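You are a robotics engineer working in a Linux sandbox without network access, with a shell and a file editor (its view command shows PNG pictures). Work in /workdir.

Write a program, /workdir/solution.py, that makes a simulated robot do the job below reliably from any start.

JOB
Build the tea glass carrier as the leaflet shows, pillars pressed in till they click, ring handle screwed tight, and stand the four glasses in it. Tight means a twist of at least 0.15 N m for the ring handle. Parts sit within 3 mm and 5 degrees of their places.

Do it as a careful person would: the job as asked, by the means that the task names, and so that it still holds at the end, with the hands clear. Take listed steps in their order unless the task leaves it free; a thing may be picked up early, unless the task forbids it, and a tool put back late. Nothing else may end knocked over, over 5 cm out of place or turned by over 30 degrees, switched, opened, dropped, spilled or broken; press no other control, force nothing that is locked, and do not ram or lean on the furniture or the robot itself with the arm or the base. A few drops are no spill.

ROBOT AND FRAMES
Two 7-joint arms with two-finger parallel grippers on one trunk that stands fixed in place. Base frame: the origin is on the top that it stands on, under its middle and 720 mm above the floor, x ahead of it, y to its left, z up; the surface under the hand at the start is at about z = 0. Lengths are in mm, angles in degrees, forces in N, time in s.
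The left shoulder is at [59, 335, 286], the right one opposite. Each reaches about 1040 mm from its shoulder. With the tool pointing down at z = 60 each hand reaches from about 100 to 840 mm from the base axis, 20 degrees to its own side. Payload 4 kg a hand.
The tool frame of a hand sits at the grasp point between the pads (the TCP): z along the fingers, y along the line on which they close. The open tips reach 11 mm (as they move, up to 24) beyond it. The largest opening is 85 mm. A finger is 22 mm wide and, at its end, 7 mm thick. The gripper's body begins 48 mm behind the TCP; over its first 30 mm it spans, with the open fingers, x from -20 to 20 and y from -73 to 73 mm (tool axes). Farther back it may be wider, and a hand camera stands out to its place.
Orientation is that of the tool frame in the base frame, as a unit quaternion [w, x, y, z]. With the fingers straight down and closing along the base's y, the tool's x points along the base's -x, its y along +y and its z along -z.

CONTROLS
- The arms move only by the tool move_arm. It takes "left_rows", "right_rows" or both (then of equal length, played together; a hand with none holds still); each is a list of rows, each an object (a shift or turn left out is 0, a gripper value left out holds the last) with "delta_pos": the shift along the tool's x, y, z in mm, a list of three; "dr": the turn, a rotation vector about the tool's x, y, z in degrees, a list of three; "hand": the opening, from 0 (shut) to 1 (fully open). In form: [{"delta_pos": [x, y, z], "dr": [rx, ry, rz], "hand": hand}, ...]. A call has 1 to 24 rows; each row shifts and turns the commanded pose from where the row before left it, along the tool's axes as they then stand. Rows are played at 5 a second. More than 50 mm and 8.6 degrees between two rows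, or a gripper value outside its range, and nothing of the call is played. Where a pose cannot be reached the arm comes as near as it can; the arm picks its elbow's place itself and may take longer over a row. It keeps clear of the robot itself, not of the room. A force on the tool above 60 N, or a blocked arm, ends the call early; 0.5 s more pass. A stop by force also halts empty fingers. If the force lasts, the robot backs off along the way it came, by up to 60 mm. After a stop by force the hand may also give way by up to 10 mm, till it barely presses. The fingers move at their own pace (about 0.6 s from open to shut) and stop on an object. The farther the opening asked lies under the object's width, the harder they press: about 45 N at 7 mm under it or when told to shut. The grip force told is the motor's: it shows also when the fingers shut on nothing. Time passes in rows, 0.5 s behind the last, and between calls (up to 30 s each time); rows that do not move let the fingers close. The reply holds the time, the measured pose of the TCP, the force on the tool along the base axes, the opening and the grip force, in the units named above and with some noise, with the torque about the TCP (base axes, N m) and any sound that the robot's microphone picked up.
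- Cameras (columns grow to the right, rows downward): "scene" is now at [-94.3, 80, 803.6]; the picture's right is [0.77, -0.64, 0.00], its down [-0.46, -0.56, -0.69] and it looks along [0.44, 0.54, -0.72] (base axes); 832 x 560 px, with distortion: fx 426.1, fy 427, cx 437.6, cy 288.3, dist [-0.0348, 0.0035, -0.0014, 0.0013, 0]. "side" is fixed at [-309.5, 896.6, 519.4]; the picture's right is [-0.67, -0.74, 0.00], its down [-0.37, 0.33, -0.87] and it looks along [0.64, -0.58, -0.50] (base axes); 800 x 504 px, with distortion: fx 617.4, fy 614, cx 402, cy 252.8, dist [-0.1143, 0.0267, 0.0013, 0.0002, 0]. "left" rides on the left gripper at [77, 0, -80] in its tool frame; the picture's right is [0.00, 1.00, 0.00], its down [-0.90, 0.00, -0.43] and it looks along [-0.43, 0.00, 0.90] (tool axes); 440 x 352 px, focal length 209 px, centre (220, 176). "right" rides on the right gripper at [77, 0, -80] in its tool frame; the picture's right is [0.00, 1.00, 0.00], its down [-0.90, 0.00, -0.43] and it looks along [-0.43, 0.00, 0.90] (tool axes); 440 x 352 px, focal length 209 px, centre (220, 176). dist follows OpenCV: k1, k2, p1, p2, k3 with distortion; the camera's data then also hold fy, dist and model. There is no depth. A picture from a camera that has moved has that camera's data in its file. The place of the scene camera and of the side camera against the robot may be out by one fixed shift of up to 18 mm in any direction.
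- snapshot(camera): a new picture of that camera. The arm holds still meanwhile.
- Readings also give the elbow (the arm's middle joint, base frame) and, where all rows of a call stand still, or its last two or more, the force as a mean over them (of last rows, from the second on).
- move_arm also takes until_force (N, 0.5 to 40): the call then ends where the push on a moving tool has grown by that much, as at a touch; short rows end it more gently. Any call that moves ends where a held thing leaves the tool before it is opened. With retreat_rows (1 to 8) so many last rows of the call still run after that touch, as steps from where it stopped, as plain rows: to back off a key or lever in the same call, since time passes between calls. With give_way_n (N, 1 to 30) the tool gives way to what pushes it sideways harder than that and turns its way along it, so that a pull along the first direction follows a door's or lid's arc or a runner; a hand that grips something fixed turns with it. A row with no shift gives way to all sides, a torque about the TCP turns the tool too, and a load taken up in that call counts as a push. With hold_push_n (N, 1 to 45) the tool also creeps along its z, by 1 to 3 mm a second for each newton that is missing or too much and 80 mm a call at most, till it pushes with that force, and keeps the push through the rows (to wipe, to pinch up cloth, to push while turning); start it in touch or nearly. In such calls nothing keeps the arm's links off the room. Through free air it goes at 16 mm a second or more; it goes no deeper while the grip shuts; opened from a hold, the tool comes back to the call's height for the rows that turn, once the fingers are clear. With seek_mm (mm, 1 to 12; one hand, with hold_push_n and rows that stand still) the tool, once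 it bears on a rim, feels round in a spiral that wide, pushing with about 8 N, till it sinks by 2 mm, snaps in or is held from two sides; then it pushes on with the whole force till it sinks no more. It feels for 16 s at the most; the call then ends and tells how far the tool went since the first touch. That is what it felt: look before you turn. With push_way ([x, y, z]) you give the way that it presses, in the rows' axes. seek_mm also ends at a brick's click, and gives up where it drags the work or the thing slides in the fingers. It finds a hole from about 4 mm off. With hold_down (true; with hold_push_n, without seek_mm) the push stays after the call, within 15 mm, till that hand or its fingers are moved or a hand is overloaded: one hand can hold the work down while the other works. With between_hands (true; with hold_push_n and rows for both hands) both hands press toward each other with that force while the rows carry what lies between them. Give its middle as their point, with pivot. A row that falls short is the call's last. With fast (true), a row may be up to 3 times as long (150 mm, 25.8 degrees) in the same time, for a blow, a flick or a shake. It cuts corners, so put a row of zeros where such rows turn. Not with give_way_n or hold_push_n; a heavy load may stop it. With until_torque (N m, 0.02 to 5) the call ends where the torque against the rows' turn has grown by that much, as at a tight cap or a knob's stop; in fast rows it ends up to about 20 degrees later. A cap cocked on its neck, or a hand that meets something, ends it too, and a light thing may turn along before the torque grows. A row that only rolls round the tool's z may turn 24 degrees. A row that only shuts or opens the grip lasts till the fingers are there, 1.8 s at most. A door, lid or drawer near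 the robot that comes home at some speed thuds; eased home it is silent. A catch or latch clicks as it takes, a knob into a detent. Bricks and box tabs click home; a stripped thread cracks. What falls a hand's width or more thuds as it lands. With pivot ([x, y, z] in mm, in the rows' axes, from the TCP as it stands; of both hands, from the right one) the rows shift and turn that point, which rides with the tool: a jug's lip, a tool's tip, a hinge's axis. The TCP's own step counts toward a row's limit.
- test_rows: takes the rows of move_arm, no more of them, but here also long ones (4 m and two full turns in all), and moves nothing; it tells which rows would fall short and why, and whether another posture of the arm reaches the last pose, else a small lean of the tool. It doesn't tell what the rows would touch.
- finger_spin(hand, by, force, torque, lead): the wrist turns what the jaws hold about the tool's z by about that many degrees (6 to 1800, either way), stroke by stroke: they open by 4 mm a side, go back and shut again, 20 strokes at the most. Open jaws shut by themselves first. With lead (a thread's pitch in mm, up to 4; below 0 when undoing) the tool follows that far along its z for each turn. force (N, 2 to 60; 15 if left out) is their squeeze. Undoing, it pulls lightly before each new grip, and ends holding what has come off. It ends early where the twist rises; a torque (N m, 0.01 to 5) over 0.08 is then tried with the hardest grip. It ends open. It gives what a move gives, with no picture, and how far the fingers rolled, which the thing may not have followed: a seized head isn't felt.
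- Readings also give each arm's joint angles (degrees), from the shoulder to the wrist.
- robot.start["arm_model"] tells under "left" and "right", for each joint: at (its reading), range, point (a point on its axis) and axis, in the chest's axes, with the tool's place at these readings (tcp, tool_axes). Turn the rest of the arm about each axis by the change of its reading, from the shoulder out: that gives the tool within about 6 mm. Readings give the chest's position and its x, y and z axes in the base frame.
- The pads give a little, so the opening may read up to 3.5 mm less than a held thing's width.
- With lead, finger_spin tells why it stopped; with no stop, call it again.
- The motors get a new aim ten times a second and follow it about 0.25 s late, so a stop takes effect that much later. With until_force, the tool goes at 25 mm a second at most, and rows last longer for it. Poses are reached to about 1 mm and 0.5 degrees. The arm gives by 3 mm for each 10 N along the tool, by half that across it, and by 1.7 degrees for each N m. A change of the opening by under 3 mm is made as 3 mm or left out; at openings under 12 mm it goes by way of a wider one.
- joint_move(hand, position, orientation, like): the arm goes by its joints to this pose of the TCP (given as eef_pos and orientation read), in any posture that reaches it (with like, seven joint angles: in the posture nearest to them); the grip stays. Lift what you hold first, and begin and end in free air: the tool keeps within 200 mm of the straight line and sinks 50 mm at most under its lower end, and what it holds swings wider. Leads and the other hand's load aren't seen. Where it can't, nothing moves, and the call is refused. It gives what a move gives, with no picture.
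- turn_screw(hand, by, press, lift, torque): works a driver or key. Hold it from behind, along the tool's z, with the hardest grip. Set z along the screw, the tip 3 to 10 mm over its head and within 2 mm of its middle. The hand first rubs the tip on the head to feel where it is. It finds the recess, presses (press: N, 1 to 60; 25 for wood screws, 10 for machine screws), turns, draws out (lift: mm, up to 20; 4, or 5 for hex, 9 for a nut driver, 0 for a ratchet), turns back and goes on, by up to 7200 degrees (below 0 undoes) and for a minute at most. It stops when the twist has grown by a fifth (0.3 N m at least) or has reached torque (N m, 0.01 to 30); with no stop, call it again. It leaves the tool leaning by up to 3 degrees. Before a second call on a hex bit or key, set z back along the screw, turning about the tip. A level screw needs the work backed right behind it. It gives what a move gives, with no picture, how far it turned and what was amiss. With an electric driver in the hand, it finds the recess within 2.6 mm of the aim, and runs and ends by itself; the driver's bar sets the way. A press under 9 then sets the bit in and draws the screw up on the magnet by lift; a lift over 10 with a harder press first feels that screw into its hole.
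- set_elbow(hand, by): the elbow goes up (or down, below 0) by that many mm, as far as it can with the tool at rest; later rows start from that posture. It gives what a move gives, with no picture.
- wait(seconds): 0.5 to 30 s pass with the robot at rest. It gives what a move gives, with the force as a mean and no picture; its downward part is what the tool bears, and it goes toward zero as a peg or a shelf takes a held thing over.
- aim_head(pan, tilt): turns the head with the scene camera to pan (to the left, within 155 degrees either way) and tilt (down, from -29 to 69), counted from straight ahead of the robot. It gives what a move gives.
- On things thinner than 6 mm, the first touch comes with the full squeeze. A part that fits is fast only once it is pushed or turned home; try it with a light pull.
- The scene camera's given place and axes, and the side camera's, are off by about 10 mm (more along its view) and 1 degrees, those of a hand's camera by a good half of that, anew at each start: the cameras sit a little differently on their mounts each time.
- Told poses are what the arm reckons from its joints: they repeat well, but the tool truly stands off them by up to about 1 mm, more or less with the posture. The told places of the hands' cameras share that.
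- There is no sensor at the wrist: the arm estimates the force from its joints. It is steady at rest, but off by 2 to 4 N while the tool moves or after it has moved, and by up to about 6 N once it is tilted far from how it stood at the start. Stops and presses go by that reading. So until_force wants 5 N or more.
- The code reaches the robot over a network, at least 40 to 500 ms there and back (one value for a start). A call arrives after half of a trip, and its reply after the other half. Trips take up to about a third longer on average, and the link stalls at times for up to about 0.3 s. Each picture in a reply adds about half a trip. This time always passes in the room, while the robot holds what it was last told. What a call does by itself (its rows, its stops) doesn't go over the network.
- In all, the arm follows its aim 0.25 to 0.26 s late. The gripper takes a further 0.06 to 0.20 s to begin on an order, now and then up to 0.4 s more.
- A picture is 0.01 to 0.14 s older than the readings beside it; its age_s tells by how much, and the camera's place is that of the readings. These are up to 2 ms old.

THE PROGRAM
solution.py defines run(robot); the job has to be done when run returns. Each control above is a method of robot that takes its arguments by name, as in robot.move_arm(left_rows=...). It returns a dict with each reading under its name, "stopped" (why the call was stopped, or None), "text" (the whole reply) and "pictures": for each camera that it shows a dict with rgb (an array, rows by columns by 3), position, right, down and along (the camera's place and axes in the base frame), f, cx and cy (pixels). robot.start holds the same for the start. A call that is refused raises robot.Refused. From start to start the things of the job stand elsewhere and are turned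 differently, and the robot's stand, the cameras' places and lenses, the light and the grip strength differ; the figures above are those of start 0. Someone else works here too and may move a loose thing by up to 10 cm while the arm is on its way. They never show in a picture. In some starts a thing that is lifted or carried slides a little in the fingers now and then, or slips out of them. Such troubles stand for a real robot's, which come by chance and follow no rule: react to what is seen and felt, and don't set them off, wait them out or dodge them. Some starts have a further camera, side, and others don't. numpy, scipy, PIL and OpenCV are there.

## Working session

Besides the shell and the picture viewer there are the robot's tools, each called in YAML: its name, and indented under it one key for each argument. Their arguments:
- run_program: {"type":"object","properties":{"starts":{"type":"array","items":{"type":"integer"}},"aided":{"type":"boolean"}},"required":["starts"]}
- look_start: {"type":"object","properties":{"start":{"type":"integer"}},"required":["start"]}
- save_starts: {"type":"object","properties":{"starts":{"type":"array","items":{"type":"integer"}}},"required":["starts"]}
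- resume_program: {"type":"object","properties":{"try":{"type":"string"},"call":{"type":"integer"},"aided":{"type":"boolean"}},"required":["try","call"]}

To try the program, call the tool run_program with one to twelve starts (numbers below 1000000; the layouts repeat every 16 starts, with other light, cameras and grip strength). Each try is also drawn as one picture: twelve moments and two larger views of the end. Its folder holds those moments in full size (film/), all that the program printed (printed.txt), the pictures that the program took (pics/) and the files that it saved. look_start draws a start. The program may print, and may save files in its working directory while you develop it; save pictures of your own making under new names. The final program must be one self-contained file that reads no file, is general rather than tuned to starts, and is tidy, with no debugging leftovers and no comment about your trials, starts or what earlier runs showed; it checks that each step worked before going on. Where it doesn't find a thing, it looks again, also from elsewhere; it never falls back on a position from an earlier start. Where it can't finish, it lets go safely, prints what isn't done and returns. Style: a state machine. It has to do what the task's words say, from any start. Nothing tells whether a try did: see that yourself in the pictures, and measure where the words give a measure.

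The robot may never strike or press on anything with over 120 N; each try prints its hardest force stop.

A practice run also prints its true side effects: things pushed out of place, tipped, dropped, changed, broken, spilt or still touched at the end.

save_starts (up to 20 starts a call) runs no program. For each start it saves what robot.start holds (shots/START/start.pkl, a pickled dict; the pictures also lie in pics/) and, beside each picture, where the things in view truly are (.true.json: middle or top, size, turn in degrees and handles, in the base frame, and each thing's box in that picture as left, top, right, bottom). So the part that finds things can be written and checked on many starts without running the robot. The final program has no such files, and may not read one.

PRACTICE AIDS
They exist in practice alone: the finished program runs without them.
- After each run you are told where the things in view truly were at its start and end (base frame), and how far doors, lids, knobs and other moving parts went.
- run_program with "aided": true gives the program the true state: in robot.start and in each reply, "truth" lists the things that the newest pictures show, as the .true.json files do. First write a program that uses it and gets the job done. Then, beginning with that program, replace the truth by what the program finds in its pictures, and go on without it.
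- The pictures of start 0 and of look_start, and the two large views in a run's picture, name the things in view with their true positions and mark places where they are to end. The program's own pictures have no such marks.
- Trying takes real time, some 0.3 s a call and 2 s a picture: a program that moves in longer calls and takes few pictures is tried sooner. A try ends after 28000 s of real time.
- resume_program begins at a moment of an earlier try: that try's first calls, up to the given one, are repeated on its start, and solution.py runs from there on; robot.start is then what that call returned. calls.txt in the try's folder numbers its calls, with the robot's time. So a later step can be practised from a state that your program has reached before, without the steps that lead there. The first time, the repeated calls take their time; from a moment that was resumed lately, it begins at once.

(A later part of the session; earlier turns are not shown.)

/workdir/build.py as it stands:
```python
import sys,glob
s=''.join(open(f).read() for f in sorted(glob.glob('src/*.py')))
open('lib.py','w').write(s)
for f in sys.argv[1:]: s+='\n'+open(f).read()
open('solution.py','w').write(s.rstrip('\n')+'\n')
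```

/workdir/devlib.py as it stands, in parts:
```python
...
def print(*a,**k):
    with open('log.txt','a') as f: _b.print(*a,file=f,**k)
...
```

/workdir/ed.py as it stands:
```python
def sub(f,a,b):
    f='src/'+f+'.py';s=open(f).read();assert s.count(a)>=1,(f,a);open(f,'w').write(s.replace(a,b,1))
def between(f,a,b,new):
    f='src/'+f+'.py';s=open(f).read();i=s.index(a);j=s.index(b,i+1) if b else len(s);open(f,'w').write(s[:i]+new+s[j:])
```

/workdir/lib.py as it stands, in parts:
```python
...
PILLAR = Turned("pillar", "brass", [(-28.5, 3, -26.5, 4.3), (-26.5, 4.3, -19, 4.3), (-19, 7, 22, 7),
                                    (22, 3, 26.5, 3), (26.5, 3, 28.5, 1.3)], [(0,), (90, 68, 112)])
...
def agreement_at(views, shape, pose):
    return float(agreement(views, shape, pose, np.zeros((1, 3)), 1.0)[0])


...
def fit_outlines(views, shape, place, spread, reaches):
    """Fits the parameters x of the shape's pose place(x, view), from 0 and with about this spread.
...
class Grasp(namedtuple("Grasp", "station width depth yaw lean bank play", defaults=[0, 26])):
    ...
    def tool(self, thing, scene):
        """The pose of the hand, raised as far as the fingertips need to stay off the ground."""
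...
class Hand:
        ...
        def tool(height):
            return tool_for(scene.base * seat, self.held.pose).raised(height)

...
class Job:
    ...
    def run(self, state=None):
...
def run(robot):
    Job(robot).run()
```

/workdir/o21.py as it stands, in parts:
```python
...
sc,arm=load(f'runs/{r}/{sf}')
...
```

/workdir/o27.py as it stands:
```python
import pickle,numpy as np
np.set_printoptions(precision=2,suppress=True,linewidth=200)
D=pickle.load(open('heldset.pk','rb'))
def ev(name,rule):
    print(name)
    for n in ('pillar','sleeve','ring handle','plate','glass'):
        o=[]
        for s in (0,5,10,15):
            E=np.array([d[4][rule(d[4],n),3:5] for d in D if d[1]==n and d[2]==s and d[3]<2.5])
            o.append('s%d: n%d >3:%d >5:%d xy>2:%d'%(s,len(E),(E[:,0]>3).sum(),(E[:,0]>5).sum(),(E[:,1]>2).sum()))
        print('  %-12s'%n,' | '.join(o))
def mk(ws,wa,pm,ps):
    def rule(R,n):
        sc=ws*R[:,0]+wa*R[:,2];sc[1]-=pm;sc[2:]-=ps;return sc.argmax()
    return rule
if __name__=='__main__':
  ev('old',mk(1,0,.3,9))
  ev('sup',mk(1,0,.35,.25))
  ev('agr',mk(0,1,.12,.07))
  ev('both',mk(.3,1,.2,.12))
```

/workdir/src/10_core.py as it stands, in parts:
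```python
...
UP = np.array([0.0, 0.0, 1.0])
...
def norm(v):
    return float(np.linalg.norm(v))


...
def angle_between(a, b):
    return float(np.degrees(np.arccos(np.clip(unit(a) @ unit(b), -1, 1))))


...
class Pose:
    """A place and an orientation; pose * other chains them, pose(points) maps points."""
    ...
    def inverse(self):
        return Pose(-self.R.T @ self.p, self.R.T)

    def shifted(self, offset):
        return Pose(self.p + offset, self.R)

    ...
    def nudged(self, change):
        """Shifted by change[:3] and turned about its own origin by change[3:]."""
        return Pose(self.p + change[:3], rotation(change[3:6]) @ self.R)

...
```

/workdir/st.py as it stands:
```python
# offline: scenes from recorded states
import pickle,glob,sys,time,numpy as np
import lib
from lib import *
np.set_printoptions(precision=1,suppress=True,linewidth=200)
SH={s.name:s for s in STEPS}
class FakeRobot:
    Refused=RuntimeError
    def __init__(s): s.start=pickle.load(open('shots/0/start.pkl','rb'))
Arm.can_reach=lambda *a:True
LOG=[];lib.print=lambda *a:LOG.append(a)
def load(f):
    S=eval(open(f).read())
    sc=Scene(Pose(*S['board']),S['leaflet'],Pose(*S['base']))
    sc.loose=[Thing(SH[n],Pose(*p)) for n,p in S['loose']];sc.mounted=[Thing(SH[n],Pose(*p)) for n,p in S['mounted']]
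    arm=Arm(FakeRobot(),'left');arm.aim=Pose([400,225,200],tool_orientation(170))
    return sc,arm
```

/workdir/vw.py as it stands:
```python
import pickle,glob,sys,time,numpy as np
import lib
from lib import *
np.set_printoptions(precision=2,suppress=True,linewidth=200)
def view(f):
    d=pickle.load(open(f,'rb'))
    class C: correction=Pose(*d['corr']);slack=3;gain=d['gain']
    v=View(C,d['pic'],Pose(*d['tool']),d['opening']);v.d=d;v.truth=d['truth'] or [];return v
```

```bash
cd /workdir && cp -r src src_v4 && cat > e1.py <<'EOF'
from ed import *
between('60_hand','        held, before = self.held, self.held.points\n','    def let_go','''        held, before = self.held, self.held.points

        def fit(handicap, spread, reaches, down=0 * UP, start=0.0):
            def hold(x):
                return self.firm_hold.nudged(x[:6]).shifted((start + x[6]) * down)

            x, support, _ = fit_outlines([view], held.shape, lambda x, _: view.tool * hold(x), (*spread, 2), reaches)
            return agreement_at([view], held.shape, view.tool * hold(x)) + 0.2 * support - handicap, hold(x)

        downs = (self.down_at_pick, -UP @ view.tool.R)
        firm = fit(0.0, (0.3, 0.2, 0.2, 0.2, 0.3, 0.2), (3, 2, 2))
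        slid = [fit(0.1, (0.3, 0.2, 0.3, 0.2, 1, 0.2), (3, 2, 2), down, start)
                for down in downs[:1 + (angle_between(*downs) > 15)] for start in range(-8, 17, 4)]
        moved = fit(0.3 if held.shape is PILLAR else 0.2, (3, 0.3, 4, 0.3, 4, 0.3), (12, 8, 5, 3, 2, 2))
        best = max(firm, *slid, moved, key=lambda rated: rated[0])
        print('held', held.shape.name, best[1].p, 'firm %.2f slid %.2f moved %.2f' % (firm[0], max(s[0] for s in slid), moved[0]), self.arm.opening)  # DEV
        held.pose = best[1]
        if best is not firm:
            self.firm_hold = held.pose
        return np.linalg.norm(held.points - before, axis=1).max()

''')
EOF
python3 e1.py && python3 build.py devlib.py && time python3 o25.py 017 018 024_start80 025 2>&1 | tail -80
```

```text
018_start64 194 glass err [ 0.3 -4.   4.2] tilt 4/1 JUMP [ 1.3 -0.1  7.6]
018_start64 195 glass err [ 0.4 -3.6  3.7] tilt 4/1 
018_start67 070 ring  err [-0.1 -0.9 -1.1] tilt 0/0 JUMP [ 0.8 -0.1  1.1]
018_start67 075 ring  err [ 0.1 -0.1  1.8] tilt 0/0 JUMP [-0.1 -0.   2. ]
018_start72 032 pilla err [-0.7 -1.8  2.1] tilt 0/1 JUMP [ 0.1 -0.1 -1.3]
018_start72 101 glass err [0.3 3.6 4.8] tilt 4/1 JUMP [ 1.1 -0.1  6.7]
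018_start72 102 glass err [0.2 3.  4.5] tilt 4/1 
018_start73 148 ring  err [ 1.2 -0.5  0.5] tilt 0/0 JUMP [ 1.  -0.6  0.8]
018_start73 179 glass err [ 4.  -4.8  3.6] tilt 2/0 JUMP [-5.1  0.1  2.3]
018_start73 180 glass err [ 4.  -4.   4.5] tilt 2/0 
018_start74 038 pilla err [-0.2 -1.  -1.6] tilt 0/1 JUMP [-0.1  0.  -1.6]
018_start74 062 ring  err [-0.1 -1.7 -1.1] tilt 0/1 JUMP [-0.1 -0.1  2.4]
018_start75 039 pilla err [ 0.3  0.6 -1.3] tilt 0/0 JUMP [-0.1  0.1 -1.5]
018_start76 089 glass err [ 0.1 -0.  -3. ] tilt 0/0 JUMP [-0.6 -0.1 -3.6]
018_start77 038 pilla err [ 0.1  0.6 -0.4] tilt 0/0 JUMP [ 0.1  0.1 -1.3]
018_start78 068 ring  err [ 0.6 -0.2  0.6] tilt 0/1 JUMP [ 0.1 -0.2  1.2]
018_start78 102 glass err [-1.2 -1.2  6.3] tilt 1/0 JUMP [-6.3  0.1  3.9]
018_start79 064 ring  err [-1.3 -0.9  0.8] tilt 1/0 JUMP [ 1.3 -0.   1.3]
018_start79 121 glass err [6.1 3.9 3.5] tilt 99/95 JUMP [-6.6 -0.1  3.2]
018_start79 122 glass err [6.2 4.  2.3] tilt 89/85 
018_start79 128 glass err [ 2.6  0.5 -1.3] tilt 9/10 JUMP [1.2 0.  4.7]
018_start91 069 ring  err [0.8 0.9 1.7] tilt 1/0 JUMP [ 0.1 -0.2  1.1]
024_start80 026 pilla err [1.7 0.7 2. ] tilt 1/0 JUMP [ 1.  -0.1  2.8]
024_start80 027 pilla err [2.  1.  2.4] tilt 1/0 
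024_start80 139 sleev err [0.6 0.5 1.1] tilt 91/90 JUMP [-0.6 -0.3  2. ]
024_start80 145 sleev err [0.7 1.1 4.2] tilt 107/90 JUMP [-7.7 -0.   7.5]
024_start80 146 sleev err [-1.3  0.1  0.3] tilt 167/1 JUMP [-0.1 -0.1 -1.9]
024_start80 153 sleev err [-0.7 -0.   0.7] tilt 177/3 JUMP [-1.4 -0.1  0.6]
025_start89 196 glass err [2.7 1.1 4.1] tilt 90/85 JUMP [ 2.5 -0.   7.1]
025_start90 035 pilla err [-0.8  0.1  1.9] tilt 0/1 JUMP [-0.2 -0.   1.6]
025_start90 146 glass err [ 0.2 -0.7  2.1] tilt 86/86 JUMP [-1.1 -0.3  4.4]
025_start90 176 glass err [1.6 0.9 2.4] tilt 88/85 JUMP [ 1.4 -0.1  3.9]
025_start90 182 glass err [-2.  -2.4 -1.8] tilt 2/0 JUMP [-1.9  0.   4.3]
025_start90 183 glass err [-2.3 -2.  -1.4] tilt 3/1 
025_start92 038 pilla err [-1.6  2.7 -4.4] tilt 1/1 JUMP [-0.   0.1  4.1]
025_start92 039 pilla err [-2.   2.2 -4.8] tilt 2/1 
025_start92 040 pilla err [-0.8  1.3 -3.5] tilt 9/8 JUMP [-3.9  0.1 -0.6]
025_start92 041 pilla err [-1.4 -0.5 -4.1] tilt 0/0 
025_start92 042 pilla err [-1.4 -0.8 -3.8] tilt 0/0 
025_start92 043 pilla err [-1.  -0.8 -4.2] tilt 5/4 
025_start92 044 pilla err [-1.5 -1.1 -4. ] tilt 10/9 
025_start92 045 pilla err [-1.  -1.4 -4.6] tilt 0/1 
025_start92 046 pilla err [-5.7 -4.9 -2.2] tilt 19/0 JUMP [ 0.1 -0.   1.9]
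025_start92 047 pilla err [-0.6 -0.  -0.9] tilt 5/7 JUMP [0.  0.  4.1]
025_start92 049 pilla err [-4.5  3.9 -2. ] tilt 20/2 
025_start92 050 pilla err [-1.4  1.1 -3.8] tilt 6/2 
025_start92 051 pilla err [-0.2  1.  -2.5] tilt 1/1 JUMP [-0.7  0.   1.9]
025_start93 029 pilla err [ 0.3 -0.1  0.8] tilt 0/1 JUMP [ 0.   0.  16.1]
025_start93 032 pilla err [ 1.  -1.2  3. ] tilt 4/1 JUMP [-3.5  0.1 -2.6]
025_start93 033 pilla err [ 0.6 -1.3  3.3] tilt 1/3 
025_start93 034 pilla err [ 0.4 -1.6  2.9] tilt 1/3 
025_start93 035 pilla err [ 0.6 -1.1  3.1] tilt 0/3 
025_start93 036 pilla err [ 0.6 -1.9  2.9] tilt 0/3 
025_start93 037 pilla err [ 0.5 -1.5  3.1] tilt 1/3 
025_start93 050 pilla err [0.4 0.1 0.7] tilt 0/0 JUMP [ 0.1 -0.   1.7]
025_start93 107 ring  err [-0.1 -0.1  0.9] tilt 0/0 JUMP [ 0.1 -0.1  5.8]
025_start93 221 glass err [-1.8 -1.2  3.8] tilt 1/1 JUMP [-3.1 -0.   4.6]
025_start94 135 glass err [-3.  -5.5  4.3] tilt 4/2 JUMP [-2.2 -0.1  6.6]
025_start94 136 glass err [-2.  -5.7  3.9] tilt 3/0 
025_start94 141 glass err [ 3.  -0.7  0.7] tilt 1/0 
025_start94 169 glass err [0.7 1.  0.1] tilt 83/81 JUMP [-2.4 -0.1  2. ]
025_start94 176 glass err [-0.4  0.   4.4] tilt 1/1 JUMP [-4.1 -0.1  4.5]
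025_start95 038 pilla err [-2.1  2.3 -2.7] tilt 1/1 JUMP [-0.1 -0.1  6. ]
025_start95 039 pilla err [-2.6  2.8 -2.4] tilt 0/1 
025_start95 040 pilla err [-2.2  2.4 -3.6] tilt 2/1 
025_start95 041 pilla err [-6.   5.8 10.3] tilt 18/2 JUMP [-0.  -0.1 11. ]
025_start95 042 pilla err [-6.4  5.3  9.9] tilt 18/2 
025_start95 043 pilla err [-6.5  5.4 -1.7] tilt 11/9 JUMP [ -0.1   0.  -10.7]
025_start95 044 pilla err [-6.2  5.3 -1.5] tilt 9/12 
025_start95 045 pilla err [-6.2  5.2 -1.4] tilt 12/9 
025_start95 046 pilla err [-5.5  5.5 -0.1] tilt 16/4 
025_start95 047 pilla err [-7.5  6.9  2.7] tilt 37/1 JUMP [ 0.1 -0.   0.9]
025_start95 048 pilla err [5.3 8.6 3.2] tilt 37/1 
025_start95 049 pilla err [4.9 9.2 3.8] tilt 37/1 
025_start95 050 pilla err [6.  9.7 4.3] tilt 41/6 
025_start95 051 pilla err [4.8 8.9 5. ] tilt 47/12 
025_start95 052 pilla err [4.5 8.1 6.2] tilt 54/19 
025_start95 177 glass err [1.7 1.2 1.2] tilt 93/92 JUMP [-1.   0.1  2.3]
025_start95 178 glass err [2.4 1.2 1.6] tilt 86/85 
881 [0.9 2.1 8.7]
real	0m36.531s
user	0m57.361s
sys	0m2.989s
```

```bash
cd /workdir && python3 - <<'EOF'
from o27 import *
for pm in (.2,.25,.3,.4):
    ev('pm %.2f'%pm,mk(.2,1,pm,.1))
for d in D:
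    if d[2]==0 and d[3]>=2.5:
        R=d[4];sc=.2*R[:,0]+R[:,2]
        print(d[0],d[1],'%.1f'%d[3],'firm %.2f(%.1f) free %.2f(%.1f) slid %.2f(%.1f)'%(sc[0],R[0,3],sc[1],R[1,3],sc[2:].max(),R[2+sc[2:].argmax(),3]))
EOF
```

```text
pm 0.20
  pillar       s0: n230 >3:1 >5:0 xy>2:0 | s5: n230 >3:16 >5:5 xy>2:16 | s10: n230 >3:20 >5:17 xy>2:19 | s15: n230 >3:3 >5:3 xy>2:3
  sleeve       s0: n42 >3:0 >5:0 xy>2:0 | s5: n42 >3:0 >5:0 xy>2:0 | s10: n42 >3:1 >5:0 xy>2:0 | s15: n42 >3:0 >5:0 xy>2:0
  ring handle  s0: n92 >3:0 >5:0 xy>2:0 | s5: n92 >3:1 >5:1 xy>2:0 | s10: n92 >3:1 >5:0 xy>2:1 | s15: n92 >3:0 >5:0 xy>2:0
  plate        s0: n39 >3:0 >5:0 xy>2:0 | s5: n39 >3:0 >5:0 xy>2:0 | s10: n39 >3:0 >5:0 xy>2:0 | s15: n39 >3:0 >5:0 xy>2:0
  glass        s0: n136 >3:4 >5:1 xy>2:7 | s5: n136 >3:33 >5:5 xy>2:14 | s10: n136 >3:15 >5:6 xy>2:13 | s15: n136 >3:4 >5:3 xy>2:5
pm 0.25
  pillar       s0: n230 >3:1 >5:0 xy>2:0 | s5: n230 >3:1 >5:0 xy>2:1 | s10: n230 >3:5 >5:3 xy>2:4 | s15: n230 >3:2 >5:2 xy>2:2
  sleeve       s0: n42 >3:0 >5:0 xy>2:0 | s5: n42 >3:0 >5:0 xy>2:0 | s10: n42 >3:1 >5:0 xy>2:0 | s15: n42 >3:0 >5:0 xy>2:0
  ring handle  s0: n92 >3:0 >5:0 xy>2:0 | s5: n92 >3:1 >5:1 xy>2:0 | s10: n92 >3:1 >5:0 xy>2:1 | s15: n92 >3:0 >5:0 xy>2:0
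  plate        s0: n39 >3:0 >5:0 xy>2:0 | s5: n39 >3:0 >5:0 xy>2:0 | s10: n39 >3:0 >5:0 xy>2:0 | s15: n39 >3:0 >5:0 xy>2:0
  glass        s0: n136 >3:1 >5:1 xy>2:6 | s5: n136 >3:26 >5:4 xy>2:10 | s10: n136 >3:14 >5:6 xy>2:12 | s15: n136 >3:4 >5:3 xy>2:5
pm 0.30
  pillar       s0: n230 >3:1 >5:0 xy>2:0 | s5: n230 >3:0 >5:0 xy>2:0 | s10: n230 >3:3 >5:1 xy>2:2 | s15: n230 >3:1 >5:1 xy>2:1
  sleeve       s0: n42 >3:0 >5:0 xy>2:0 | s5: n42 >3:0 >5:0 xy>2:0 | s10: n42 >3:1 >5:0 xy>2:0 | s15: n42 >3:0 >5:0 xy>2:0
  ring handle  s0: n92 >3:0 >5:0 xy>2:0 | s5: n92 >3:1 >5:1 xy>2:0 | s10: n92 >3:1 >5:0 xy>2:1 | s15: n92 >3:0 >5:0 xy>2:0
  plate        s0: n39 >3:0 >5:0 xy>2:0 | s5: n39 >3:0 >5:0 xy>2:0 | s10: n39 >3:0 >5:0 xy>2:0 | s15: n39 >3:0 >5:0 xy>2:0
  glass        s0: n136 >3:1 >5:1 xy>2:5 | s5: n136 >3:27 >5:4 xy>2:10 | s10: n136 >3:14 >5:6 xy>2:12 | s15: n136 >3:4 >5:2 xy>2:4
pm 0.40
  pillar       s0: n230 >3:1 >5:0 xy>2:0 | s5: n230 >3:0 >5:0 xy>2:0 | s10: n230 >3:3 >5:1 xy>2:0 | s15: n230 >3:1 >5:1 xy>2:0
  sleeve       s0: n42 >3:0 >5:0 xy>2:0 | s5: n42 >3:0 >5:0 xy>2:0 | s10: n42 >3:1 >5:0 xy>2:0 | s15: n42 >3:0 >5:0 xy>2:0
  ring handle  s0: n92 >3:0 >5:0 xy>2:0 | s5: n92 >3:1 >5:1 xy>2:0 | s10: n92 >3:1 >5:0 xy>2:1 | s15: n92 >3:0 >5:0 xy>2:0
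  plate        s0: n39 >3:0 >5:0 xy>2:0 | s5: n39 >3:0 >5:0 xy>2:0 | s10: n39 >3:0 >5:0 xy>2:0 | s15: n39 >3:0 >5:0 xy>2:0
  glass        s0: n136 >3:1 >5:1 xy>2:5 | s5: n136 >3:27 >5:4 xy>2:10 | s10: n136 >3:14 >5:6 xy>2:12 | s15: n136 >3:4 >5:2 xy>2:4
017_start49051 ring handle 2.6 firm 0.83(2.2) free 0.90(2.0) slid 0.84(2.2)
017_start49094 glass 3.2 firm 0.60(3.2) free 0.74(7.2) slid 0.60(3.2)
017_start52059 ring handle 5.7 firm 0.31(5.7) free 0.77(1.9) slid 0.69(0.7)
017_start58039 plate 2.7 firm 0.33(2.7) free 0.76(0.7) slid 0.43(3.4)
017_start59040 plate 3.0 firm 0.41(2.9) free 0.85(0.8) slid 0.51(1.5)
018_start64150 ring handle 5.1 firm 0.37(5.1) free 0.76(1.5) slid 0.83(2.1)
018_start64190 glass 2.9 firm 0.42(2.6) free 0.64(1.9) slid 0.43(2.0)
018_start64194 glass 5.3 firm 0.43(5.3) free 0.71(4.0) slid 0.72(5.8)
018_start72032 pillar 4.0 firm 0.56(4.0) free 0.75(2.7) slid 0.75(2.8)
018_start72101 glass 4.2 firm 0.33(4.0) free 0.55(3.0) slid 0.51(6.0)
018_start73179 glass 3.1 firm 0.36(3.0) free 0.78(7.2) slid 0.56(2.6)
018_start74062 ring handle 3.9 firm 0.71(3.9) free 0.85(1.7) slid 0.84(2.0)
018_start79121 glass 4.0 firm 0.03(4.0) free 0.47(8.0) slid 0.23(8.7)
018_start79128 glass 4.9 firm 0.38(4.8) free 0.64(3.0) slid 0.49(15.8)
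024_start80068 pillar 2.7 firm 0.49(2.8) free 0.49(2.2) slid 0.49(2.2)
024_start80145 sleeve 6.7 firm 0.19(6.7) free 0.53(1.4) slid 0.49(4.4)
024_start85241 pillar 6.0 firm 0.20(6.0) free 0.25(5.2) slid 0.37(8.6)
025_start89196 glass 4.9 firm 0.31(4.6) free 0.59(5.0) slid 0.58(5.1)
025_start90146 glass 2.6 firm 0.49(2.5) free 0.82(2.3) slid 0.57(2.5)
025_start90176 glass 2.6 firm 0.42(2.6) free 0.60(7.4) slid 0.59(3.0)
025_start90182 glass 2.9 firm 0.26(2.8) free 0.58(1.6) slid 0.55(3.6)
025_start92038 pillar 9.1 firm 0.39(9.1) free 0.79(6.6) slid 0.75(5.4)
025_start93029 pillar 15.3 firm 0.12(15.3) free 0.48(12.0) slid 0.86(0.9)
025_start93107 ring handle 4.9 firm 0.56(4.9) free 0.87(0.8) slid 0.88(0.9)
025_start93215 glass 2.7 firm 0.38(2.7) free 0.39(4.8) slid 0.47(2.1)
025_start94135 glass 3.8 firm 0.28(3.8) free 0.70(7.6) slid 0.57(4.0)
025_start94141 glass 3.1 firm 0.80(3.1) free 0.80(2.9) slid 0.80(3.0)
025_start94169 glass 3.7 firm 0.38(3.5) free 0.59(1.2) slid 0.42(7.0)
025_start95038 pillar 9.3 firm 0.21(9.3) free 0.33(10.6) slid 0.45(4.1)
```

```bash
cd /workdir && cat > o29.py <<'EOF'
# dataset of hypotheses for held fits, turning about the pads
from vw import *
from st import SH,LOG
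TN={'pillar':'brass pillar','plate':'teal hole plate','sleeve':'red sleeve','ring handle':'ring handle','glass':'tea glass'}
def go(run):
    first=True;out=[]
    for f in sorted(glob.glob(run+'/view*.pkl')):
        d=pickle.load(open(f,'rb'));h=d.get('held')
        if not h: first=True;ptool=Pose(*d['tool']);continue
        if not first: continue
        first=False
        v=view(f);n,p,R=h;sh=SH[n];H0=Pose(p,R);P=v.tool*H0
        T=[t for t in v.truth if t['name']==TN[n]]
        if not T: continue
        t=min(T,key=lambda t:norm(t['centre']-P.p));c=t['centre']+3*UP*(n=='plate')
        if norm(c-P.p)>20: continue
        g=-UP@ptool.R
        for s in (0,5,10,15):
            H=H0.shifted(-s*g)
            pad=Pose(10*UP)
            def fit(spread,reaches,down=0*UP,start=0.0):
                hold=lambda x:(pad.nudged(x[:6])*pad.inverse()*H).shifted((start+x[6])*down)
                x,sup,seen=fit_outlines([v],sh,lambda x,view:view.tool*hold(x),(*spread,2),reaches)
                Q=v.tool*hold(x)
                return (sup,seen,agreement_at([v],sh,Q),norm(Q.p-c),norm((Q.p-c)[:2]),norm(hold(x).p-H.p))
            rows=[fit((0.3,0.2,0.2,0.2,0.3,0.2),(3,2,2)),fit((3,0.3,4,0.3,4,0.3),(12,8,5,3,2,2))]+[fit((0.3,0.2,0.3,0.2,1,0.2),(3,2,2),g,st) for st in (-8,-4,0,4,8,12,16)]
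            rows+=[fit((0.3,0.2,0.3,0.2,5,0.2),(12,8,5,3,2,2)),fit((0.15,0.2,0.15,0.2,5,0.2),(12,8,5,3,2,2))]
            out.append((run[5:]+f[-7:-4],n,s,norm(c-P.p),np.array(rows)))
    return out
if __name__=='__main__':
    from multiprocessing import Pool
    D=sum(Pool(2).map(go,sorted(r for a in sys.argv[1:] for r in glob.glob('runs/'+a+'*'))),[])
    pickle.dump(D,open('heldset2.pk','wb'));print(len(D))
EOF
time python3 o29.py 017 018 024 025 && cat > o30.py <<'EOF'
import pickle,numpy as np
np.set_printoptions(precision=2,suppress=True,linewidth=200)
D=pickle.load(open('heldset2.pk','rb'))
def ev(name,rule):
    print(name)
    for n in ('pillar','sleeve','ring handle','plate','glass'):
        o=[]
        for s in (0,5,10,15):
            E=np.array([d[4][rule(d[4],n),3:5] for d in D if d[1]==n and d[2]==s and d[3]<2.5])
            o.append('s%d: n%d >3:%d >5:%d xy>2:%d'%(s,len(E),(E[:,0]>3).sum(),(E[:,0]>5).sum(),(E[:,1]>2).sum()))
        print('  %-12s'%n,' | '.join(o))
def mk(pm,ps,pp,pq):
    def rule(R,n):
        sc=.2*R[:,0]+R[:,2];sc[1]-=pm;sc[2:9]-=ps;sc[9]-=pp;sc[10]-=pq;return sc.argmax()
    return rule
if __name__=='__main__':
  for a in ((.3,.1,9,9),(.3,.1,.08,9),(9,.1,.08,9),(9,.1,9,.08)): ev(str(a),mk(*a))
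  for d in D:
    if d[2]==0 and d[3]>=2.5:
        R=d[4];sc=.2*R[:,0]+R[:,2]
        print(d[0],d[1],'%.1f'%d[3],'firm %.2f(%.1f) free %.2f(%.1f) slid %.2f(%.1f) piv %.2f(%.1f) %.2f(%.1f)'%(sc[0],R[0,3],sc[1],R[1,3],sc[2:9].max(),R[2+sc[2:9].argmax(),3],sc[9],R[9,3],sc[10],R[10,3]))
EOF
python3 o30.py
```

```text
2272
(0.3, 0.1, 9, 9)
  pillar       s0: n230 >3:2 >5:0 xy>2:0 | s5: n230 >3:1 >5:0 xy>2:0 | s10: n230 >3:4 >5:1 xy>2:1 | s15: n230 >3:1 >5:1 xy>2:1
  sleeve       s0: n42 >3:0 >5:0 xy>2:0 | s5: n42 >3:0 >5:0 xy>2:0 | s10: n42 >3:1 >5:0 xy>2:0 | s15: n42 >3:0 >5:0 xy>2:0
  ring handle  s0: n92 >3:0 >5:0 xy>2:0 | s5: n92 >3:1 >5:1 xy>2:0 | s10: n92 >3:1 >5:0 xy>2:1 | s15: n92 >3:0 >5:0 xy>2:0
  plate        s0: n39 >3:0 >5:0 xy>2:0 | s5: n39 >3:0 >5:0 xy>2:0 | s10: n39 >3:0 >5:0 xy>2:0 | s15: n39 >3:0 >5:0 xy>2:0
  glass        s0: n136 >3:1 >5:1 xy>2:4 | s5: n136 >3:18 >5:4 xy>2:10 | s10: n136 >3:13 >5:6 xy>2:10 | s15: n136 >3:5 >5:1 xy>2:5
(0.3, 0.1, 0.08, 9)
  pillar       s0: n230 >3:2 >5:0 xy>2:0 | s5: n230 >3:2 >5:0 xy>2:1 | s10: n230 >3:6 >5:3 xy>2:1 | s15: n230 >3:2 >5:2 xy>2:1
  sleeve       s0: n42 >3:0 >5:0 xy>2:0 | s5: n42 >3:0 >5:0 xy>2:0 | s10: n42 >3:1 >5:0 xy>2:0 | s15: n42 >3:0 >5:0 xy>2:0
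  ring handle  s0: n92 >3:0 >5:0 xy>2:0 | s5: n92 >3:2 >5:1 xy>2:1 | s10: n92 >3:1 >5:0 xy>2:1 | s15: n92 >3:0 >5:0 xy>2:0
  plate        s0: n39 >3:0 >5:0 xy>2:0 | s5: n39 >3:0 >5:0 xy>2:0 | s10: n39 >3:0 >5:0 xy>2:0 | s15: n39 >3:0 >5:0 xy>2:0
  glass        s0: n136 >3:0 >5:0 xy>2:2 | s5: n136 >3:20 >5:5 xy>2:12 | s10: n136 >3:13 >5:6 xy>2:10 | s15: n136 >3:5 >5:1 xy>2:5
(9, 0.1, 0.08, 9)
  pillar       s0: n230 >3:2 >5:0 xy>2:0 | s5: n230 >3:2 >5:0 xy>2:1 | s10: n230 >3:6 >5:3 xy>2:1 | s15: n230 >3:2 >5:2 xy>2:0
  sleeve       s0: n42 >3:0 >5:0 xy>2:0 | s5: n42 >3:0 >5:0 xy>2:0 | s10: n42 >3:1 >5:0 xy>2:0 | s15: n42 >3:0 >5:0 xy>2:0
  ring handle  s0: n92 >3:0 >5:0 xy>2:0 | s5: n92 >3:2 >5:1 xy>2:1 | s10: n92 >3:1 >5:0 xy>2:1 | s15: n92 >3:0 >5:0 xy>2:0
  plate        s0: n39 >3:0 >5:0 xy>2:0 | s5: n39 >3:0 >5:0 xy>2:0 | s10: n39 >3:0 >5:0 xy>2:0 | s15: n39 >3:0 >5:0 xy>2:0
  glass        s0: n136 >3:0 >5:0 xy>2:2 | s5: n136 >3:20 >5:5 xy>2:12 | s10: n136 >3:13 >5:6 xy>2:10 | s15: n136 >3:5 >5:1 xy>2:5
(9, 0.1, 9, 0.08)
  pillar       s0: n230 >3:2 >5:0 xy>2:0 | s5: n230 >3:2 >5:0 xy>2:1 | s10: n230 >3:6 >5:3 xy>2:1 | s15: n230 >3:3 >5:3 xy>2:0
  sleeve       s0: n42 >3:0 >5:0 xy>2:0 | s5: n42 >3:0 >5:0 xy>2:0 | s10: n42 >3:1 >5:0 xy>2:0 | s15: n42 >3:0 >5:0 xy>2:0
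  ring handle  s0: n92 >3:0 >5:0 xy>2:0 | s5: n92 >3:2 >5:1 xy>2:1 | s10: n92 >3:1 >5:0 xy>2:1 | s15: n92 >3:0 >5:0 xy>2:0
  plate        s0: n39 >3:0 >5:0 xy>2:0 | s5: n39 >3:0 >5:0 xy>2:0 | s10: n39 >3:0 >5:0 xy>2:0 | s15: n39 >3:0 >5:0 xy>2:0
  glass        s0: n136 >3:0 >5:0 xy>2:2 | s5: n136 >3:19 >5:5 xy>2:11 | s10: n136 >3:13 >5:6 xy>2:10 | s15: n136 >3:5 >5:1 xy>2:5
017_start49051 ring handle 2.6 firm 0.83(2.2) free 0.90(2.0) slid 0.84(2.2) piv 0.81(2.3) 0.78(2.7)
017_start49094 glass 3.2 firm 0.61(3.2) free 0.73(6.5) slid 0.60(3.1) piv 0.61(3.2) 0.60(3.2)
017_start52059 ring handle 5.7 firm 0.31(5.7) free 0.76(1.8) slid 0.65(0.7) piv 0.35(5.7) 0.35(5.7)
017_start58039 plate 2.7 firm 0.34(2.6) free 0.76(0.7) slid 0.40(5.5) piv 0.74(0.7) 0.62(0.8)
017_start59040 plate 3.0 firm 0.41(2.9) free 0.85(0.8) slid 0.53(1.6) piv 0.81(0.4) 0.78(0.3)
018_start64150 ring handle 5.1 firm 0.37(5.1) free 0.77(1.4) slid 0.84(1.7) piv 0.37(5.1) 0.38(5.2)
018_start64190 glass 2.9 firm 0.42(2.6) free 0.64(1.9) slid 0.43(2.0) piv 0.42(2.5) 0.41(2.6)
018_start64194 glass 5.3 firm 0.43(5.3) free 0.72(3.8) slid 0.73(6.3) piv 0.43(4.7) 0.43(4.7)
018_start72032 pillar 4.0 firm 0.56(3.9) free 0.76(2.5) slid 0.75(2.5) piv 0.60(3.8) 0.56(3.9)
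018_start72101 glass 4.2 firm 0.33(4.0) free 0.56(2.6) slid 0.55(6.5) piv 0.36(4.5) 0.37(4.8)
018_start73179 glass 3.1 firm 0.37(3.0) free 0.78(7.2) slid 0.56(2.7) piv 0.61(3.8) 0.61(3.9)
018_start74062 ring handle 3.9 firm 0.71(3.9) free 0.85(1.7) slid 0.82(2.2) piv 0.69(3.6) 0.69(3.6)
018_start79121 glass 4.0 firm 0.03(4.0) free 0.47(7.8) slid 0.23(8.7) piv 0.22(3.9) 0.22(3.8)
018_start79128 glass 4.9 firm 0.38(4.8) free 0.64(3.1) slid 0.49(15.8) piv 0.43(4.5) 0.42(4.7)
024_start80068 pillar 2.7 firm 0.49(2.8) free 0.51(2.2) slid 0.49(2.2) piv 0.48(2.8) 0.48(2.9)
024_start80145 sleeve 6.7 firm 0.19(6.7) free 0.58(0.8) slid 0.49(4.4) piv 0.57(4.2) 0.57(4.2)
024_start85241 pillar 6.0 firm 0.20(6.0) free 0.25(5.2) slid 0.37(8.8) piv 0.20(5.9) 0.20(5.9)
025_start89196 glass 4.9 firm 0.31(4.6) free 0.59(5.0) slid 0.58(5.1) piv 0.37(4.6) 0.34(4.9)
025_start90146 glass 2.6 firm 0.49(2.5) free 0.82(2.3) slid 0.58(2.5) piv 0.53(2.4) 0.52(2.5)
025_start90176 glass 2.6 firm 0.42(2.6) free 0.60(7.4) slid 0.59(3.0) piv 0.55(2.6) 0.54(2.8)
025_start90182 glass 2.9 firm 0.26(2.8) free 0.58(1.6) slid 0.55(3.6) piv 0.34(3.5) 0.34(3.8)
025_start92038 pillar 9.1 firm 0.38(9.1) free 0.78(6.1) slid 0.75(5.0) piv 0.44(9.3) 0.43(9.3)
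025_start93029 pillar 15.3 firm 0.12(15.3) free 0.48(12.8) slid 0.86(0.7) piv 0.43(15.8) 0.43(15.8)
025_start93107 ring handle 4.9 firm 0.56(4.9) free 0.87(0.9) slid 0.89(1.1) piv 0.57(4.9) 0.56(4.9)
025_start93215 glass 2.7 firm 0.38(2.7) free 0.39(5.3) slid 0.46(2.1) piv 0.38(2.7) 0.38(2.7)
025_start94135 glass 3.8 firm 0.28(3.8) free 0.70(7.9) slid 0.58(4.2) piv 0.36(5.1) 0.33(5.2)
025_start94141 glass 3.1 firm 0.80(3.2) free 0.80(2.9) slid 0.80(3.1) piv 0.80(3.1) 0.80(3.1)
025_start94169 glass 3.7 firm 0.38(3.5) free 0.59(1.2) slid 0.42(6.9) piv 0.45(3.3) 0.42(3.5)
025_start95038 pillar 9.3 firm 0.22(9.3) free 0.32(11.7) slid 0.43(3.9) piv 0.32(9.5) 0.32(9.5)
real	1m45.662s
user	3m6.804s
sys	0m2.252s
```

```bash
cd /workdir && python3 - <<'EOF'
from o30 import *
st=np.abs([-8,-4,0,4,8,12,16])
def mk2(pm,ps,k,pp):
    def rule(R,n):
        sc=.2*R[:,0]+R[:,2];sc[1]-=pm;sc[2:9]-=ps+k*st;sc[9]-=pp;sc[10]-=9;return sc.argmax()
    return rule
for a in ((.35,.08,1/150,.12),(.35,.08,1/300,.12),(.35,.1,0,.12)):
    ev(str(a),mk2(*a))
    print([round(d[4][mk2(*a)(d[4],0),3],1) for d in D if d[2]==0 and d[3]>=2.5])
EOF
```

```text
(0.35, 0.08, 0.006666666666666667, 0.12)
  pillar       s0: n230 >3:2 >5:0 xy>2:0 | s5: n230 >3:1 >5:0 xy>2:1 | s10: n230 >3:4 >5:3 xy>2:1 | s15: n230 >3:5 >5:5 xy>2:1
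  sleeve       s0: n42 >3:0 >5:0 xy>2:0 | s5: n42 >3:0 >5:0 xy>2:0 | s10: n42 >3:0 >5:0 xy>2:0 | s15: n42 >3:0 >5:0 xy>2:0
  ring handle  s0: n92 >3:0 >5:0 xy>2:0 | s5: n92 >3:1 >5:1 xy>2:0 | s10: n92 >3:1 >5:0 xy>2:0 | s15: n92 >3:1 >5:0 xy>2:0
  plate        s0: n39 >3:0 >5:0 xy>2:0 | s5: n39 >3:0 >5:0 xy>2:0 | s10: n39 >3:0 >5:0 xy>2:0 | s15: n39 >3:0 >5:0 xy>2:0
  glass        s0: n136 >3:0 >5:0 xy>2:2 | s5: n136 >3:15 >5:3 xy>2:9 | s10: n136 >3:11 >5:5 xy>2:8 | s15: n136 >3:20 >5:17 xy>2:9
[np.float64(2.2), np.float64(3.2), np.float64(0.7), np.float64(0.7), np.float64(0.4), np.float64(1.7), np.float64(2.6), np.float64(6.3), np.float64(2.7), np.float64(6.5), np.float64(3.8), np.float64(2.6), np.float64(8.7), np.float64(4.8), np.float64(2.8), np.float64(4.2), np.float64(8.0), np.float64(5.1), np.float64(2.5), np.float64(3.0), np.float64(3.6), np.float64(5.0), np.float64(0.3), np.float64(1.1), np.float64(2.7), np.float64(4.2), np.float64(3.2), np.float64(3.5), np.float64(3.9)]
(0.35, 0.08, 0.0033333333333333335, 0.12)
  pillar       s0: n230 >3:2 >5:0 xy>2:0 | s5: n230 >3:2 >5:0 xy>2:1 | s10: n230 >3:4 >5:3 xy>2:1 | s15: n230 >3:2 >5:2 xy>2:0
  sleeve       s0: n42 >3:0 >5:0 xy>2:0 | s5: n42 >3:0 >5:0 xy>2:0 | s10: n42 >3:0 >5:0 xy>2:0 | s15: n42 >3:0 >5:0 xy>2:0
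  ring handle  s0: n92 >3:0 >5:0 xy>2:0 | s5: n92 >3:1 >5:1 xy>2:0 | s10: n92 >3:1 >5:0 xy>2:0 | s15: n92 >3:1 >5:0 xy>2:0
  plate        s0: n39 >3:0 >5:0 xy>2:0 | s5: n39 >3:0 >5:0 xy>2:0 | s10: n39 >3:0 >5:0 xy>2:0 | s15: n39 >3:0 >5:0 xy>2:0
  glass        s0: n136 >3:0 >5:0 xy>2:2 | s5: n136 >3:17 >5:4 xy>2:10 | s10: n136 >3:11 >5:6 xy>2:8 | s15: n136 >3:8 >5:3 xy>2:5
[np.float64(2.2), np.float64(3.2), np.float64(0.7), np.float64(0.7), np.float64(0.4), np.float64(1.7), np.float64(2.6), np.float64(6.3), np.float64(2.7), np.float64(6.5), np.float64(3.8), np.float64(2.2), np.float64(8.7), np.float64(4.8), np.float64(2.8), np.float64(4.2), np.float64(8.0), np.float64(5.1), np.float64(2.5), np.float64(3.0), np.float64(3.6), np.float64(5.0), np.float64(0.7), np.float64(1.1), np.float64(2.7), np.float64(4.2), np.float64(3.2), np.float64(3.5), np.float64(3.9)]
(0.35, 0.1, 0, 0.12)
  pillar       s0: n230 >3:2 >5:0 xy>2:0 | s5: n230 >3:2 >5:0 xy>2:1 | s10: n230 >3:6 >5:3 xy>2:1 | s15: n230 >3:2 >5:2 xy>2:1
  sleeve       s0: n42 >3:0 >5:0 xy>2:0 | s5: n42 >3:0 >5:0 xy>2:0 | s10: n42 >3:1 >5:0 xy>2:0 | s15: n42 >3:0 >5:0 xy>2:0
  ring handle  s0: n92 >3:0 >5:0 xy>2:0 | s5: n92 >3:1 >5:1 xy>2:0 | s10: n92 >3:1 >5:0 xy>2:1 | s15: n92 >3:0 >5:0 xy>2:0
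  plate        s0: n39 >3:0 >5:0 xy>2:0 | s5: n39 >3:0 >5:0 xy>2:0 | s10: n39 >3:0 >5:0 xy>2:0 | s15: n39 >3:0 >5:0 xy>2:0
  glass        s0: n136 >3:0 >5:0 xy>2:2 | s5: n136 >3:19 >5:5 xy>2:11 | s10: n136 >3:13 >5:6 xy>2:10 | s15: n136 >3:5 >5:1 xy>2:5
[np.float64(2.2), np.float64(3.2), np.float64(0.7), np.float64(0.7), np.float64(0.4), np.float64(1.7), np.float64(2.6), np.float64(6.3), np.float64(2.5), np.float64(6.5), np.float64(3.8), np.float64(2.2), np.float64(8.7), np.float64(15.8), np.float64(2.8), np.float64(4.2), np.float64(8.8), np.float64(5.1), np.float64(2.5), np.float64(3.0), np.float64(3.6), np.float64(5.0), np.float64(0.7), np.float64(1.1), np.float64(2.7), np.float64(4.2), np.float64(3.2), np.float64(3.5), np.float64(3.9)]
```

```bash
cd /workdir && cat > e1.py <<'EOF'
from ed import *
between('60_hand','        One picture tells little about depth','    def let_go','''        One picture tells little about depth, so the simplest account that fits is taken: the thing has
        not moved, or it has slid straight down or up, or swung between the pads, or moved in any way.
        """
        held, before, pads = self.held, self.held.points, Pose(10 * UP)

        def fit(handicap, spread, reaches, down=0 * UP, start=0.0):
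            def hold(x):
                return (pads.nudged(x[:6]) * pads.inverse() * self.firm_hold).shifted((start + x[6]) * down)

            x, support, _ = fit_outlines([view], held.shape, lambda x, _: view.tool * hold(x), (*spread, 2), reaches)
            return agreement_at([view], held.shape, view.tool * hold(x)) + 0.2 * support - handicap, hold(x)

        near, far, downs = (3, 2, 2), (12, 8, 5, 3, 2, 2), (self.down_at_pick, -UP @ view.tool.R)
        firm = fit(0.0, (0.3, 0.2, 0.2, 0.2, 0.3, 0.2), near)
        slid = [fit(0.08 + abs(start) / 300, (0.3, 0.2, 0.3, 0.2, 1, 0.2), near, down, start)
                for down in downs[:1 + (angle_between(*downs) > 15)] for start in range(-8, 17, 4)]
        swung = fit(0.12, (0.3, 0.2, 0.3, 0.2, 5, 0.2), far)
        moved = fit(0.35, (3, 0.3, 4, 0.3, 4, 0.3), far)
        best = max(firm, *slid, swung, moved, key=lambda rated: rated[0])
        print('held', held.shape.name, best[1].p, 'firm %.2f slid %.2f swung %.2f moved %.2f' % (firm[0], max(s[0] for s in slid), swung[0], moved[0]), self.arm.opening)  # DEV
        held.pose = best[1]
        if best is not firm:
            self.firm_hold = held.pose
        return np.linalg.norm(held.points - before, axis=1).max()

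''')
EOF
python3 e1.py && python3 build.py devlib.py && time python3 o25.py 017 018 024_start80 025_start8 025_start90 025_start91 025_start93 025_start94 2>&1 | tail -60; cat o21.py; grep -a -m3 "^== survey\|^== choose" runs/025_start92/log.txt runs/025_start95/log.txt
```

```text
018_start64 032 pilla err [0.9 1.  0.5] tilt 0/1 JUMP [0.6 0.1 0.8]
018_start64 150 ring  err [-0.7  0.3  1.5] tilt 1/0 JUMP [0.1 0.  6.6]
018_start64 194 glass err [ 0.1 -4.4  4.6] tilt 4/1 JUMP [ 0.9 -0.1  8.1]
018_start64 195 glass err [ 0.1 -4.   4.1] tilt 4/1 
018_start65 050 sleev err [ 0.5  0.3 -0.5] tilt 0/1 JUMP [-0.1  0.2 -1.3]
018_start67 052 sleev err [-0.3 -1.  -1.6] tilt 178/0 JUMP [ 1.7 -0.1 -0.9]
018_start67 070 ring  err [-0.1 -0.9 -1.1] tilt 0/0 JUMP [ 0.9 -0.1  1. ]
018_start67 075 ring  err [ 0.1 -0.2  1.6] tilt 0/0 JUMP [-0.1 -0.   1.8]
018_start72 032 pilla err [-0.6 -1.7  2. ] tilt 0/1 JUMP [ 0.3 -0.1 -1.4]
018_start72 101 glass err [0.7 4.1 5. ] tilt 4/1 JUMP [ 0.6 -0.1  7. ]
018_start72 102 glass err [0.6 3.4 4.8] tilt 4/1 
018_start73 032 pilla err [ 0.7  0.  -0.4] tilt 0/0 JUMP [-0.1 -0.1 -1. ]
018_start73 039 pilla err [ 0.2  0.1 -0.7] tilt 0/1 JUMP [-0.1 -0.  -1.2]
018_start73 148 ring  err [0.6 0.4 1.6] tilt 0/0 JUMP [ 0.  -0.2  1.9]
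018_start73 179 glass err [ 1.1 -3.   2. ] tilt 2/4 JUMP [-2.   0.2  0.2]
018_start73 180 glass err [ 1.1 -2.2  3.1] tilt 2/4 
018_start74 038 pilla err [-0.2 -0.8 -1.3] tilt 0/1 JUMP [-0.3  0.  -1.3]
018_start74 062 ring  err [-0.1 -1.8 -1.3] tilt 0/0 JUMP [-0.  -0.1  2.2]
018_start75 039 pilla err [ 0.3  0.6 -1.2] tilt 0/0 JUMP [-0.1  0.1 -1.4]
018_start76 089 glass err [ 0.2  0.  -2.9] tilt 0/0 JUMP [-0.7 -0.1 -3.5]
018_start77 020 pilla err [ 0.5  0.  -0.6] tilt 0/0 JUMP [-0.   0.1 -1. ]
018_start77 026 pilla err [ 0.5  0.2 -1.1] tilt 0/0 JUMP [ 0.1  0.1 -0.6]
018_start77 038 pilla err [ 0.1  0.7 -0.4] tilt 0/0 JUMP [ 0.1  0.2 -1.3]
018_start78 068 ring  err [ 0.6 -0.1  0.8] tilt 0/1 JUMP [ 0.1 -0.2  1.4]
018_start78 102 glass err [-1.2 -1.2  6.3] tilt 1/0 JUMP [-6.3  0.1  3.8]
018_start79 064 ring  err [-1.2 -0.8  0.8] tilt 1/0 JUMP [ 1.3 -0.   1.2]
018_start79 121 glass err [ 0.2 -0.8  8.7] tilt 99/85 JUMP [ 2.3 -1.1  4.1]
018_start79 122 glass err [ 1.  -0.1  8.7] tilt 89/76 
018_start79 128 glass err [-0.8  0.5 -4.7] tilt 9/0 
018_start91 069 ring  err [0.8 0.9 1.7] tilt 1/0 JUMP [ 0.1 -0.2  1.1]
024_start80 026 pilla err [1.8 0.6 2. ] tilt 1/0 JUMP [ 1.  -0.1  2.8]
024_start80 027 pilla err [2.  0.9 2.4] tilt 1/0 
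024_start80 139 sleev err [0.7 0.7 0.5] tilt 91/90 JUMP [-0.2 -0.3  1.5]
024_start80 145 sleev err [ 0.8 -0.7 -4.1] tilt 107/79 JUMP [-3.1  0.   0.4]
024_start80 146 sleev err [-0.8  1.   0.3] tilt 167/6 JUMP [-3.9 -0.1  4.7]
024_start80 153 sleev err [-1.2  0.   0.1] tilt 177/3 JUMP [-0.9 -0.1  0. ]
025_start89 029 pilla err [ 0.2 -0.7  1.7] tilt 0/0 JUMP [-0.2  0.   1.5]
025_start89 030 pilla err [-0.4 -0.4  0.2] tilt 0/1 JUMP [ 0.3 -0.  -1.3]
025_start89 196 glass err [2.7 1.1 4.1] tilt 90/85 JUMP [ 2.5 -0.   7.1]
025_start90 035 pilla err [-0.4  0.4  2.2] tilt 0/2 JUMP [-0.7 -0.   1.9]
025_start90 041 pilla err [-0.6 -0.3 -1.4] tilt 1/1 JUMP [ 0.4 -0.2 -0.9]
025_start90 092 ring  err [-0.4  0.5  1.6] tilt 0/0 JUMP [0.1 0.  1.4]
025_start90 146 glass err [-1.4 -0.5  2.2] tilt 86/85 JUMP [ 0.5 -0.1  4.1]
025_start90 176 glass err [1.7 0.9 2.4] tilt 88/85 JUMP [ 1.4 -0.1  3.9]
025_start90 182 glass err [-2.  -2.4 -1.8] tilt 2/0 JUMP [-1.9  0.   4.3]
025_start90 183 glass err [-2.3 -2.  -1.4] tilt 3/1 
025_start93 029 pilla err [ 0.2 -0.   0.6] tilt 0/1 JUMP [ 0.2  0.  15.9]
025_start93 032 pilla err [ 1.  -1.3  5.2] tilt 4/4 JUMP [-3.7  0.1 -0.2]
025_start93 033 pilla err [ 0.4 -0.8  2.5] tilt 1/1 JUMP [ 0.6  0.  -3. ]
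025_start93 044 pilla err [-0.4  0.8  1.6] tilt 0/1 JUMP [-0.2  0.   1.2]
025_start93 050 pilla err [0.4 0.1 0.7] tilt 0/0 JUMP [0.1 0.  1.7]
025_start93 107 ring  err [-0.1 -0.   1.1] tilt 0/0 JUMP [ 0.  -0.1  6. ]
025_start93 221 glass err [-0.4 -0.  -0.8] tilt 1/1 JUMP [ 0.2 -0.1  0.9]
025_start94 036 pilla err [ 1.3  0.7 -0.9] tilt 1/1 JUMP [ 0.4  0.  -1.3]
025_start94 042 pilla err [ 1.3 -0.1 -0.8] tilt 0/0 JUMP [-0.   0.1 -0.9]
025_start94 135 glass err [-0.9 -3.4  2.3] tilt 4/0 JUMP [ 0.4 -0.1  4.1]
025_start94 136 glass err [ 0.1 -3.7  1.9] tilt 3/1 
025_start94 141 glass err [ 3.  -0.7  0.7] tilt 1/0 
025_start94 169 glass err [ 2.8  0.9 -1.9] tilt 83/85 
791 [0.9 1.8 5.1]
# replay the search of the n-th survey of a run:  o21.py RUN t0 t1 statefile
from vw import *
import st
from st import load,SH
import builtins
r,t0,t1,sf=sys.argv[1],float(sys.argv[2]),float(sys.argv[3]),sys.argv[4]
sc,arm=load(f'runs/{r}/{sf}')
V=[v for v in map(view,sorted(glob.glob(f'runs/{r}/view*.pkl'))) if t0<=v.d['t']<=t1]
print(len(V),'views')
sc.loose=[];t=time.time();sc.search(V);print('%.0fs'%(time.time()-t))
TN={'pillar':'brass pillar','plate':'teal hole plate','sleeve':'red sleeve','ring handle':'ring handle','glass':'tea glass'}
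for th in sc.loose:
    T=[x for v in V for x in v.truth if x['name']==TN[th.shape.name]]
    x=min(T,key=lambda x:norm(x['centre']-th.pose.p))
    print(th.shape.name,th.pose.p,'err',x['centre']-th.pose.p,'tilt',round(th.pose.tilt),x.get('tilt'),'score %.2f'%th.score)
    if th.shape.name in sys.argv[5:]:
        p=plan(Space(arm,sc,0),th);print('    ',p)
runs/025_start92/log.txt:== survey 28.4
runs/025_start92/log.txt:== choose 64.0
runs/025_start92/log.txt:== choose 113.0
runs/025_start95/log.txt:== survey 39.0
runs/025_start95/log.txt:== choose 77.8
runs/025_start95/log.txt:== choose 147.9
real	0m32.865s
user	0m59.325s
sys	0m1.990s
```

```bash
cd /workdir && (python3 o21.py 025_start92 0 64 state00.txt > /tmp/a.txt 2>&1 &  python3 o21.py 025_start95 0 77.8 state00.txt > /tmp/b.txt 2>&1; wait); cat /tmp/a.txt /tmp/b.txt
```

```text
17 views
57s
plate [248.7 225.1  25. ] err [ 0.3 -0.1 -3. ] tilt 0 0 score 1.00
pillar [272.   52.1  40.5] err [ 0.  -0.1  0.5] tilt 0 0 score 0.47
pillar [216.3  51.6  40.5] err [0.7 0.4 0.5] tilt 0 0 score 0.47
glass [394.8 405.3  51.5] err [ 1.2 -2.3  0.5] tilt 0 0 score 0.59
glass [311.7 361.8  51.5] err [0.3 0.2 0.5] tilt 0 0 score 0.52
glass [209.7 392.9  51.5] err [1.3 0.1 0.5] tilt 0 0 score 0.51
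glass [495.7 348.9  51.5] err [ 1.3 -4.9  0.5] tilt 0 0 score 0.47
pillar [216.3 106.5  40.5] err [0.7 0.5 0.5] tilt 0 0 score 0.42
pillar [271.8 106.9  40.5] err [0.2 0.1 0.5] tilt 0 0 score 0.41
sleeve [490.5  99.9  34. ] err [ 3.5 -5.9  0. ] tilt 0 0 score 0.25
ring handle [397.4  98.5  16.9] err [-0.4 -7.5  1.1] tilt 101 103 score 0.39
17 views
151s
plate [249.5 225.3  25. ] err [-0.5 -0.3 -3. ] tilt 0 0 score 1.00
pillar [217.3 106.8  40.5] err [-0.3  0.2  0.5] tilt 0 0 score 0.61
pillar [272.4 107.   40.5] err [-0.4 -0.   0.5] tilt 0 0 score 0.57
pillar [273.   51.9  40.5] err [-1.   0.1  0.5] tilt 0 0 score 0.52
glass [299.8 379.7  51.5] err [-0.8  0.3  0.5] tilt 0 0 score 0.65
glass [421.8 386.3  51.5] err [-1.8 -0.3  0.5] tilt 0 0 score 0.49
pillar [217.4  51.5  40.5] err [-0.4  0.5  0.5] tilt 0 0 score 0.36
sleeve [497.2 112.8  34. ] err [1.8 0.2 0. ] tilt 0 0 score 0.38
ring handle [482.1  21.7  12.2] err [ 1.9 -1.7  0.8] tilt 87 91 score 0.43
glass [503.5 333.8  51.5] err [2.5 6.2 0.5] tilt 0 0 score 0.39
glass [44.3  5.  24.2] err [ 85.7 401.   -1.2] tilt 88 85 score 0.37
```

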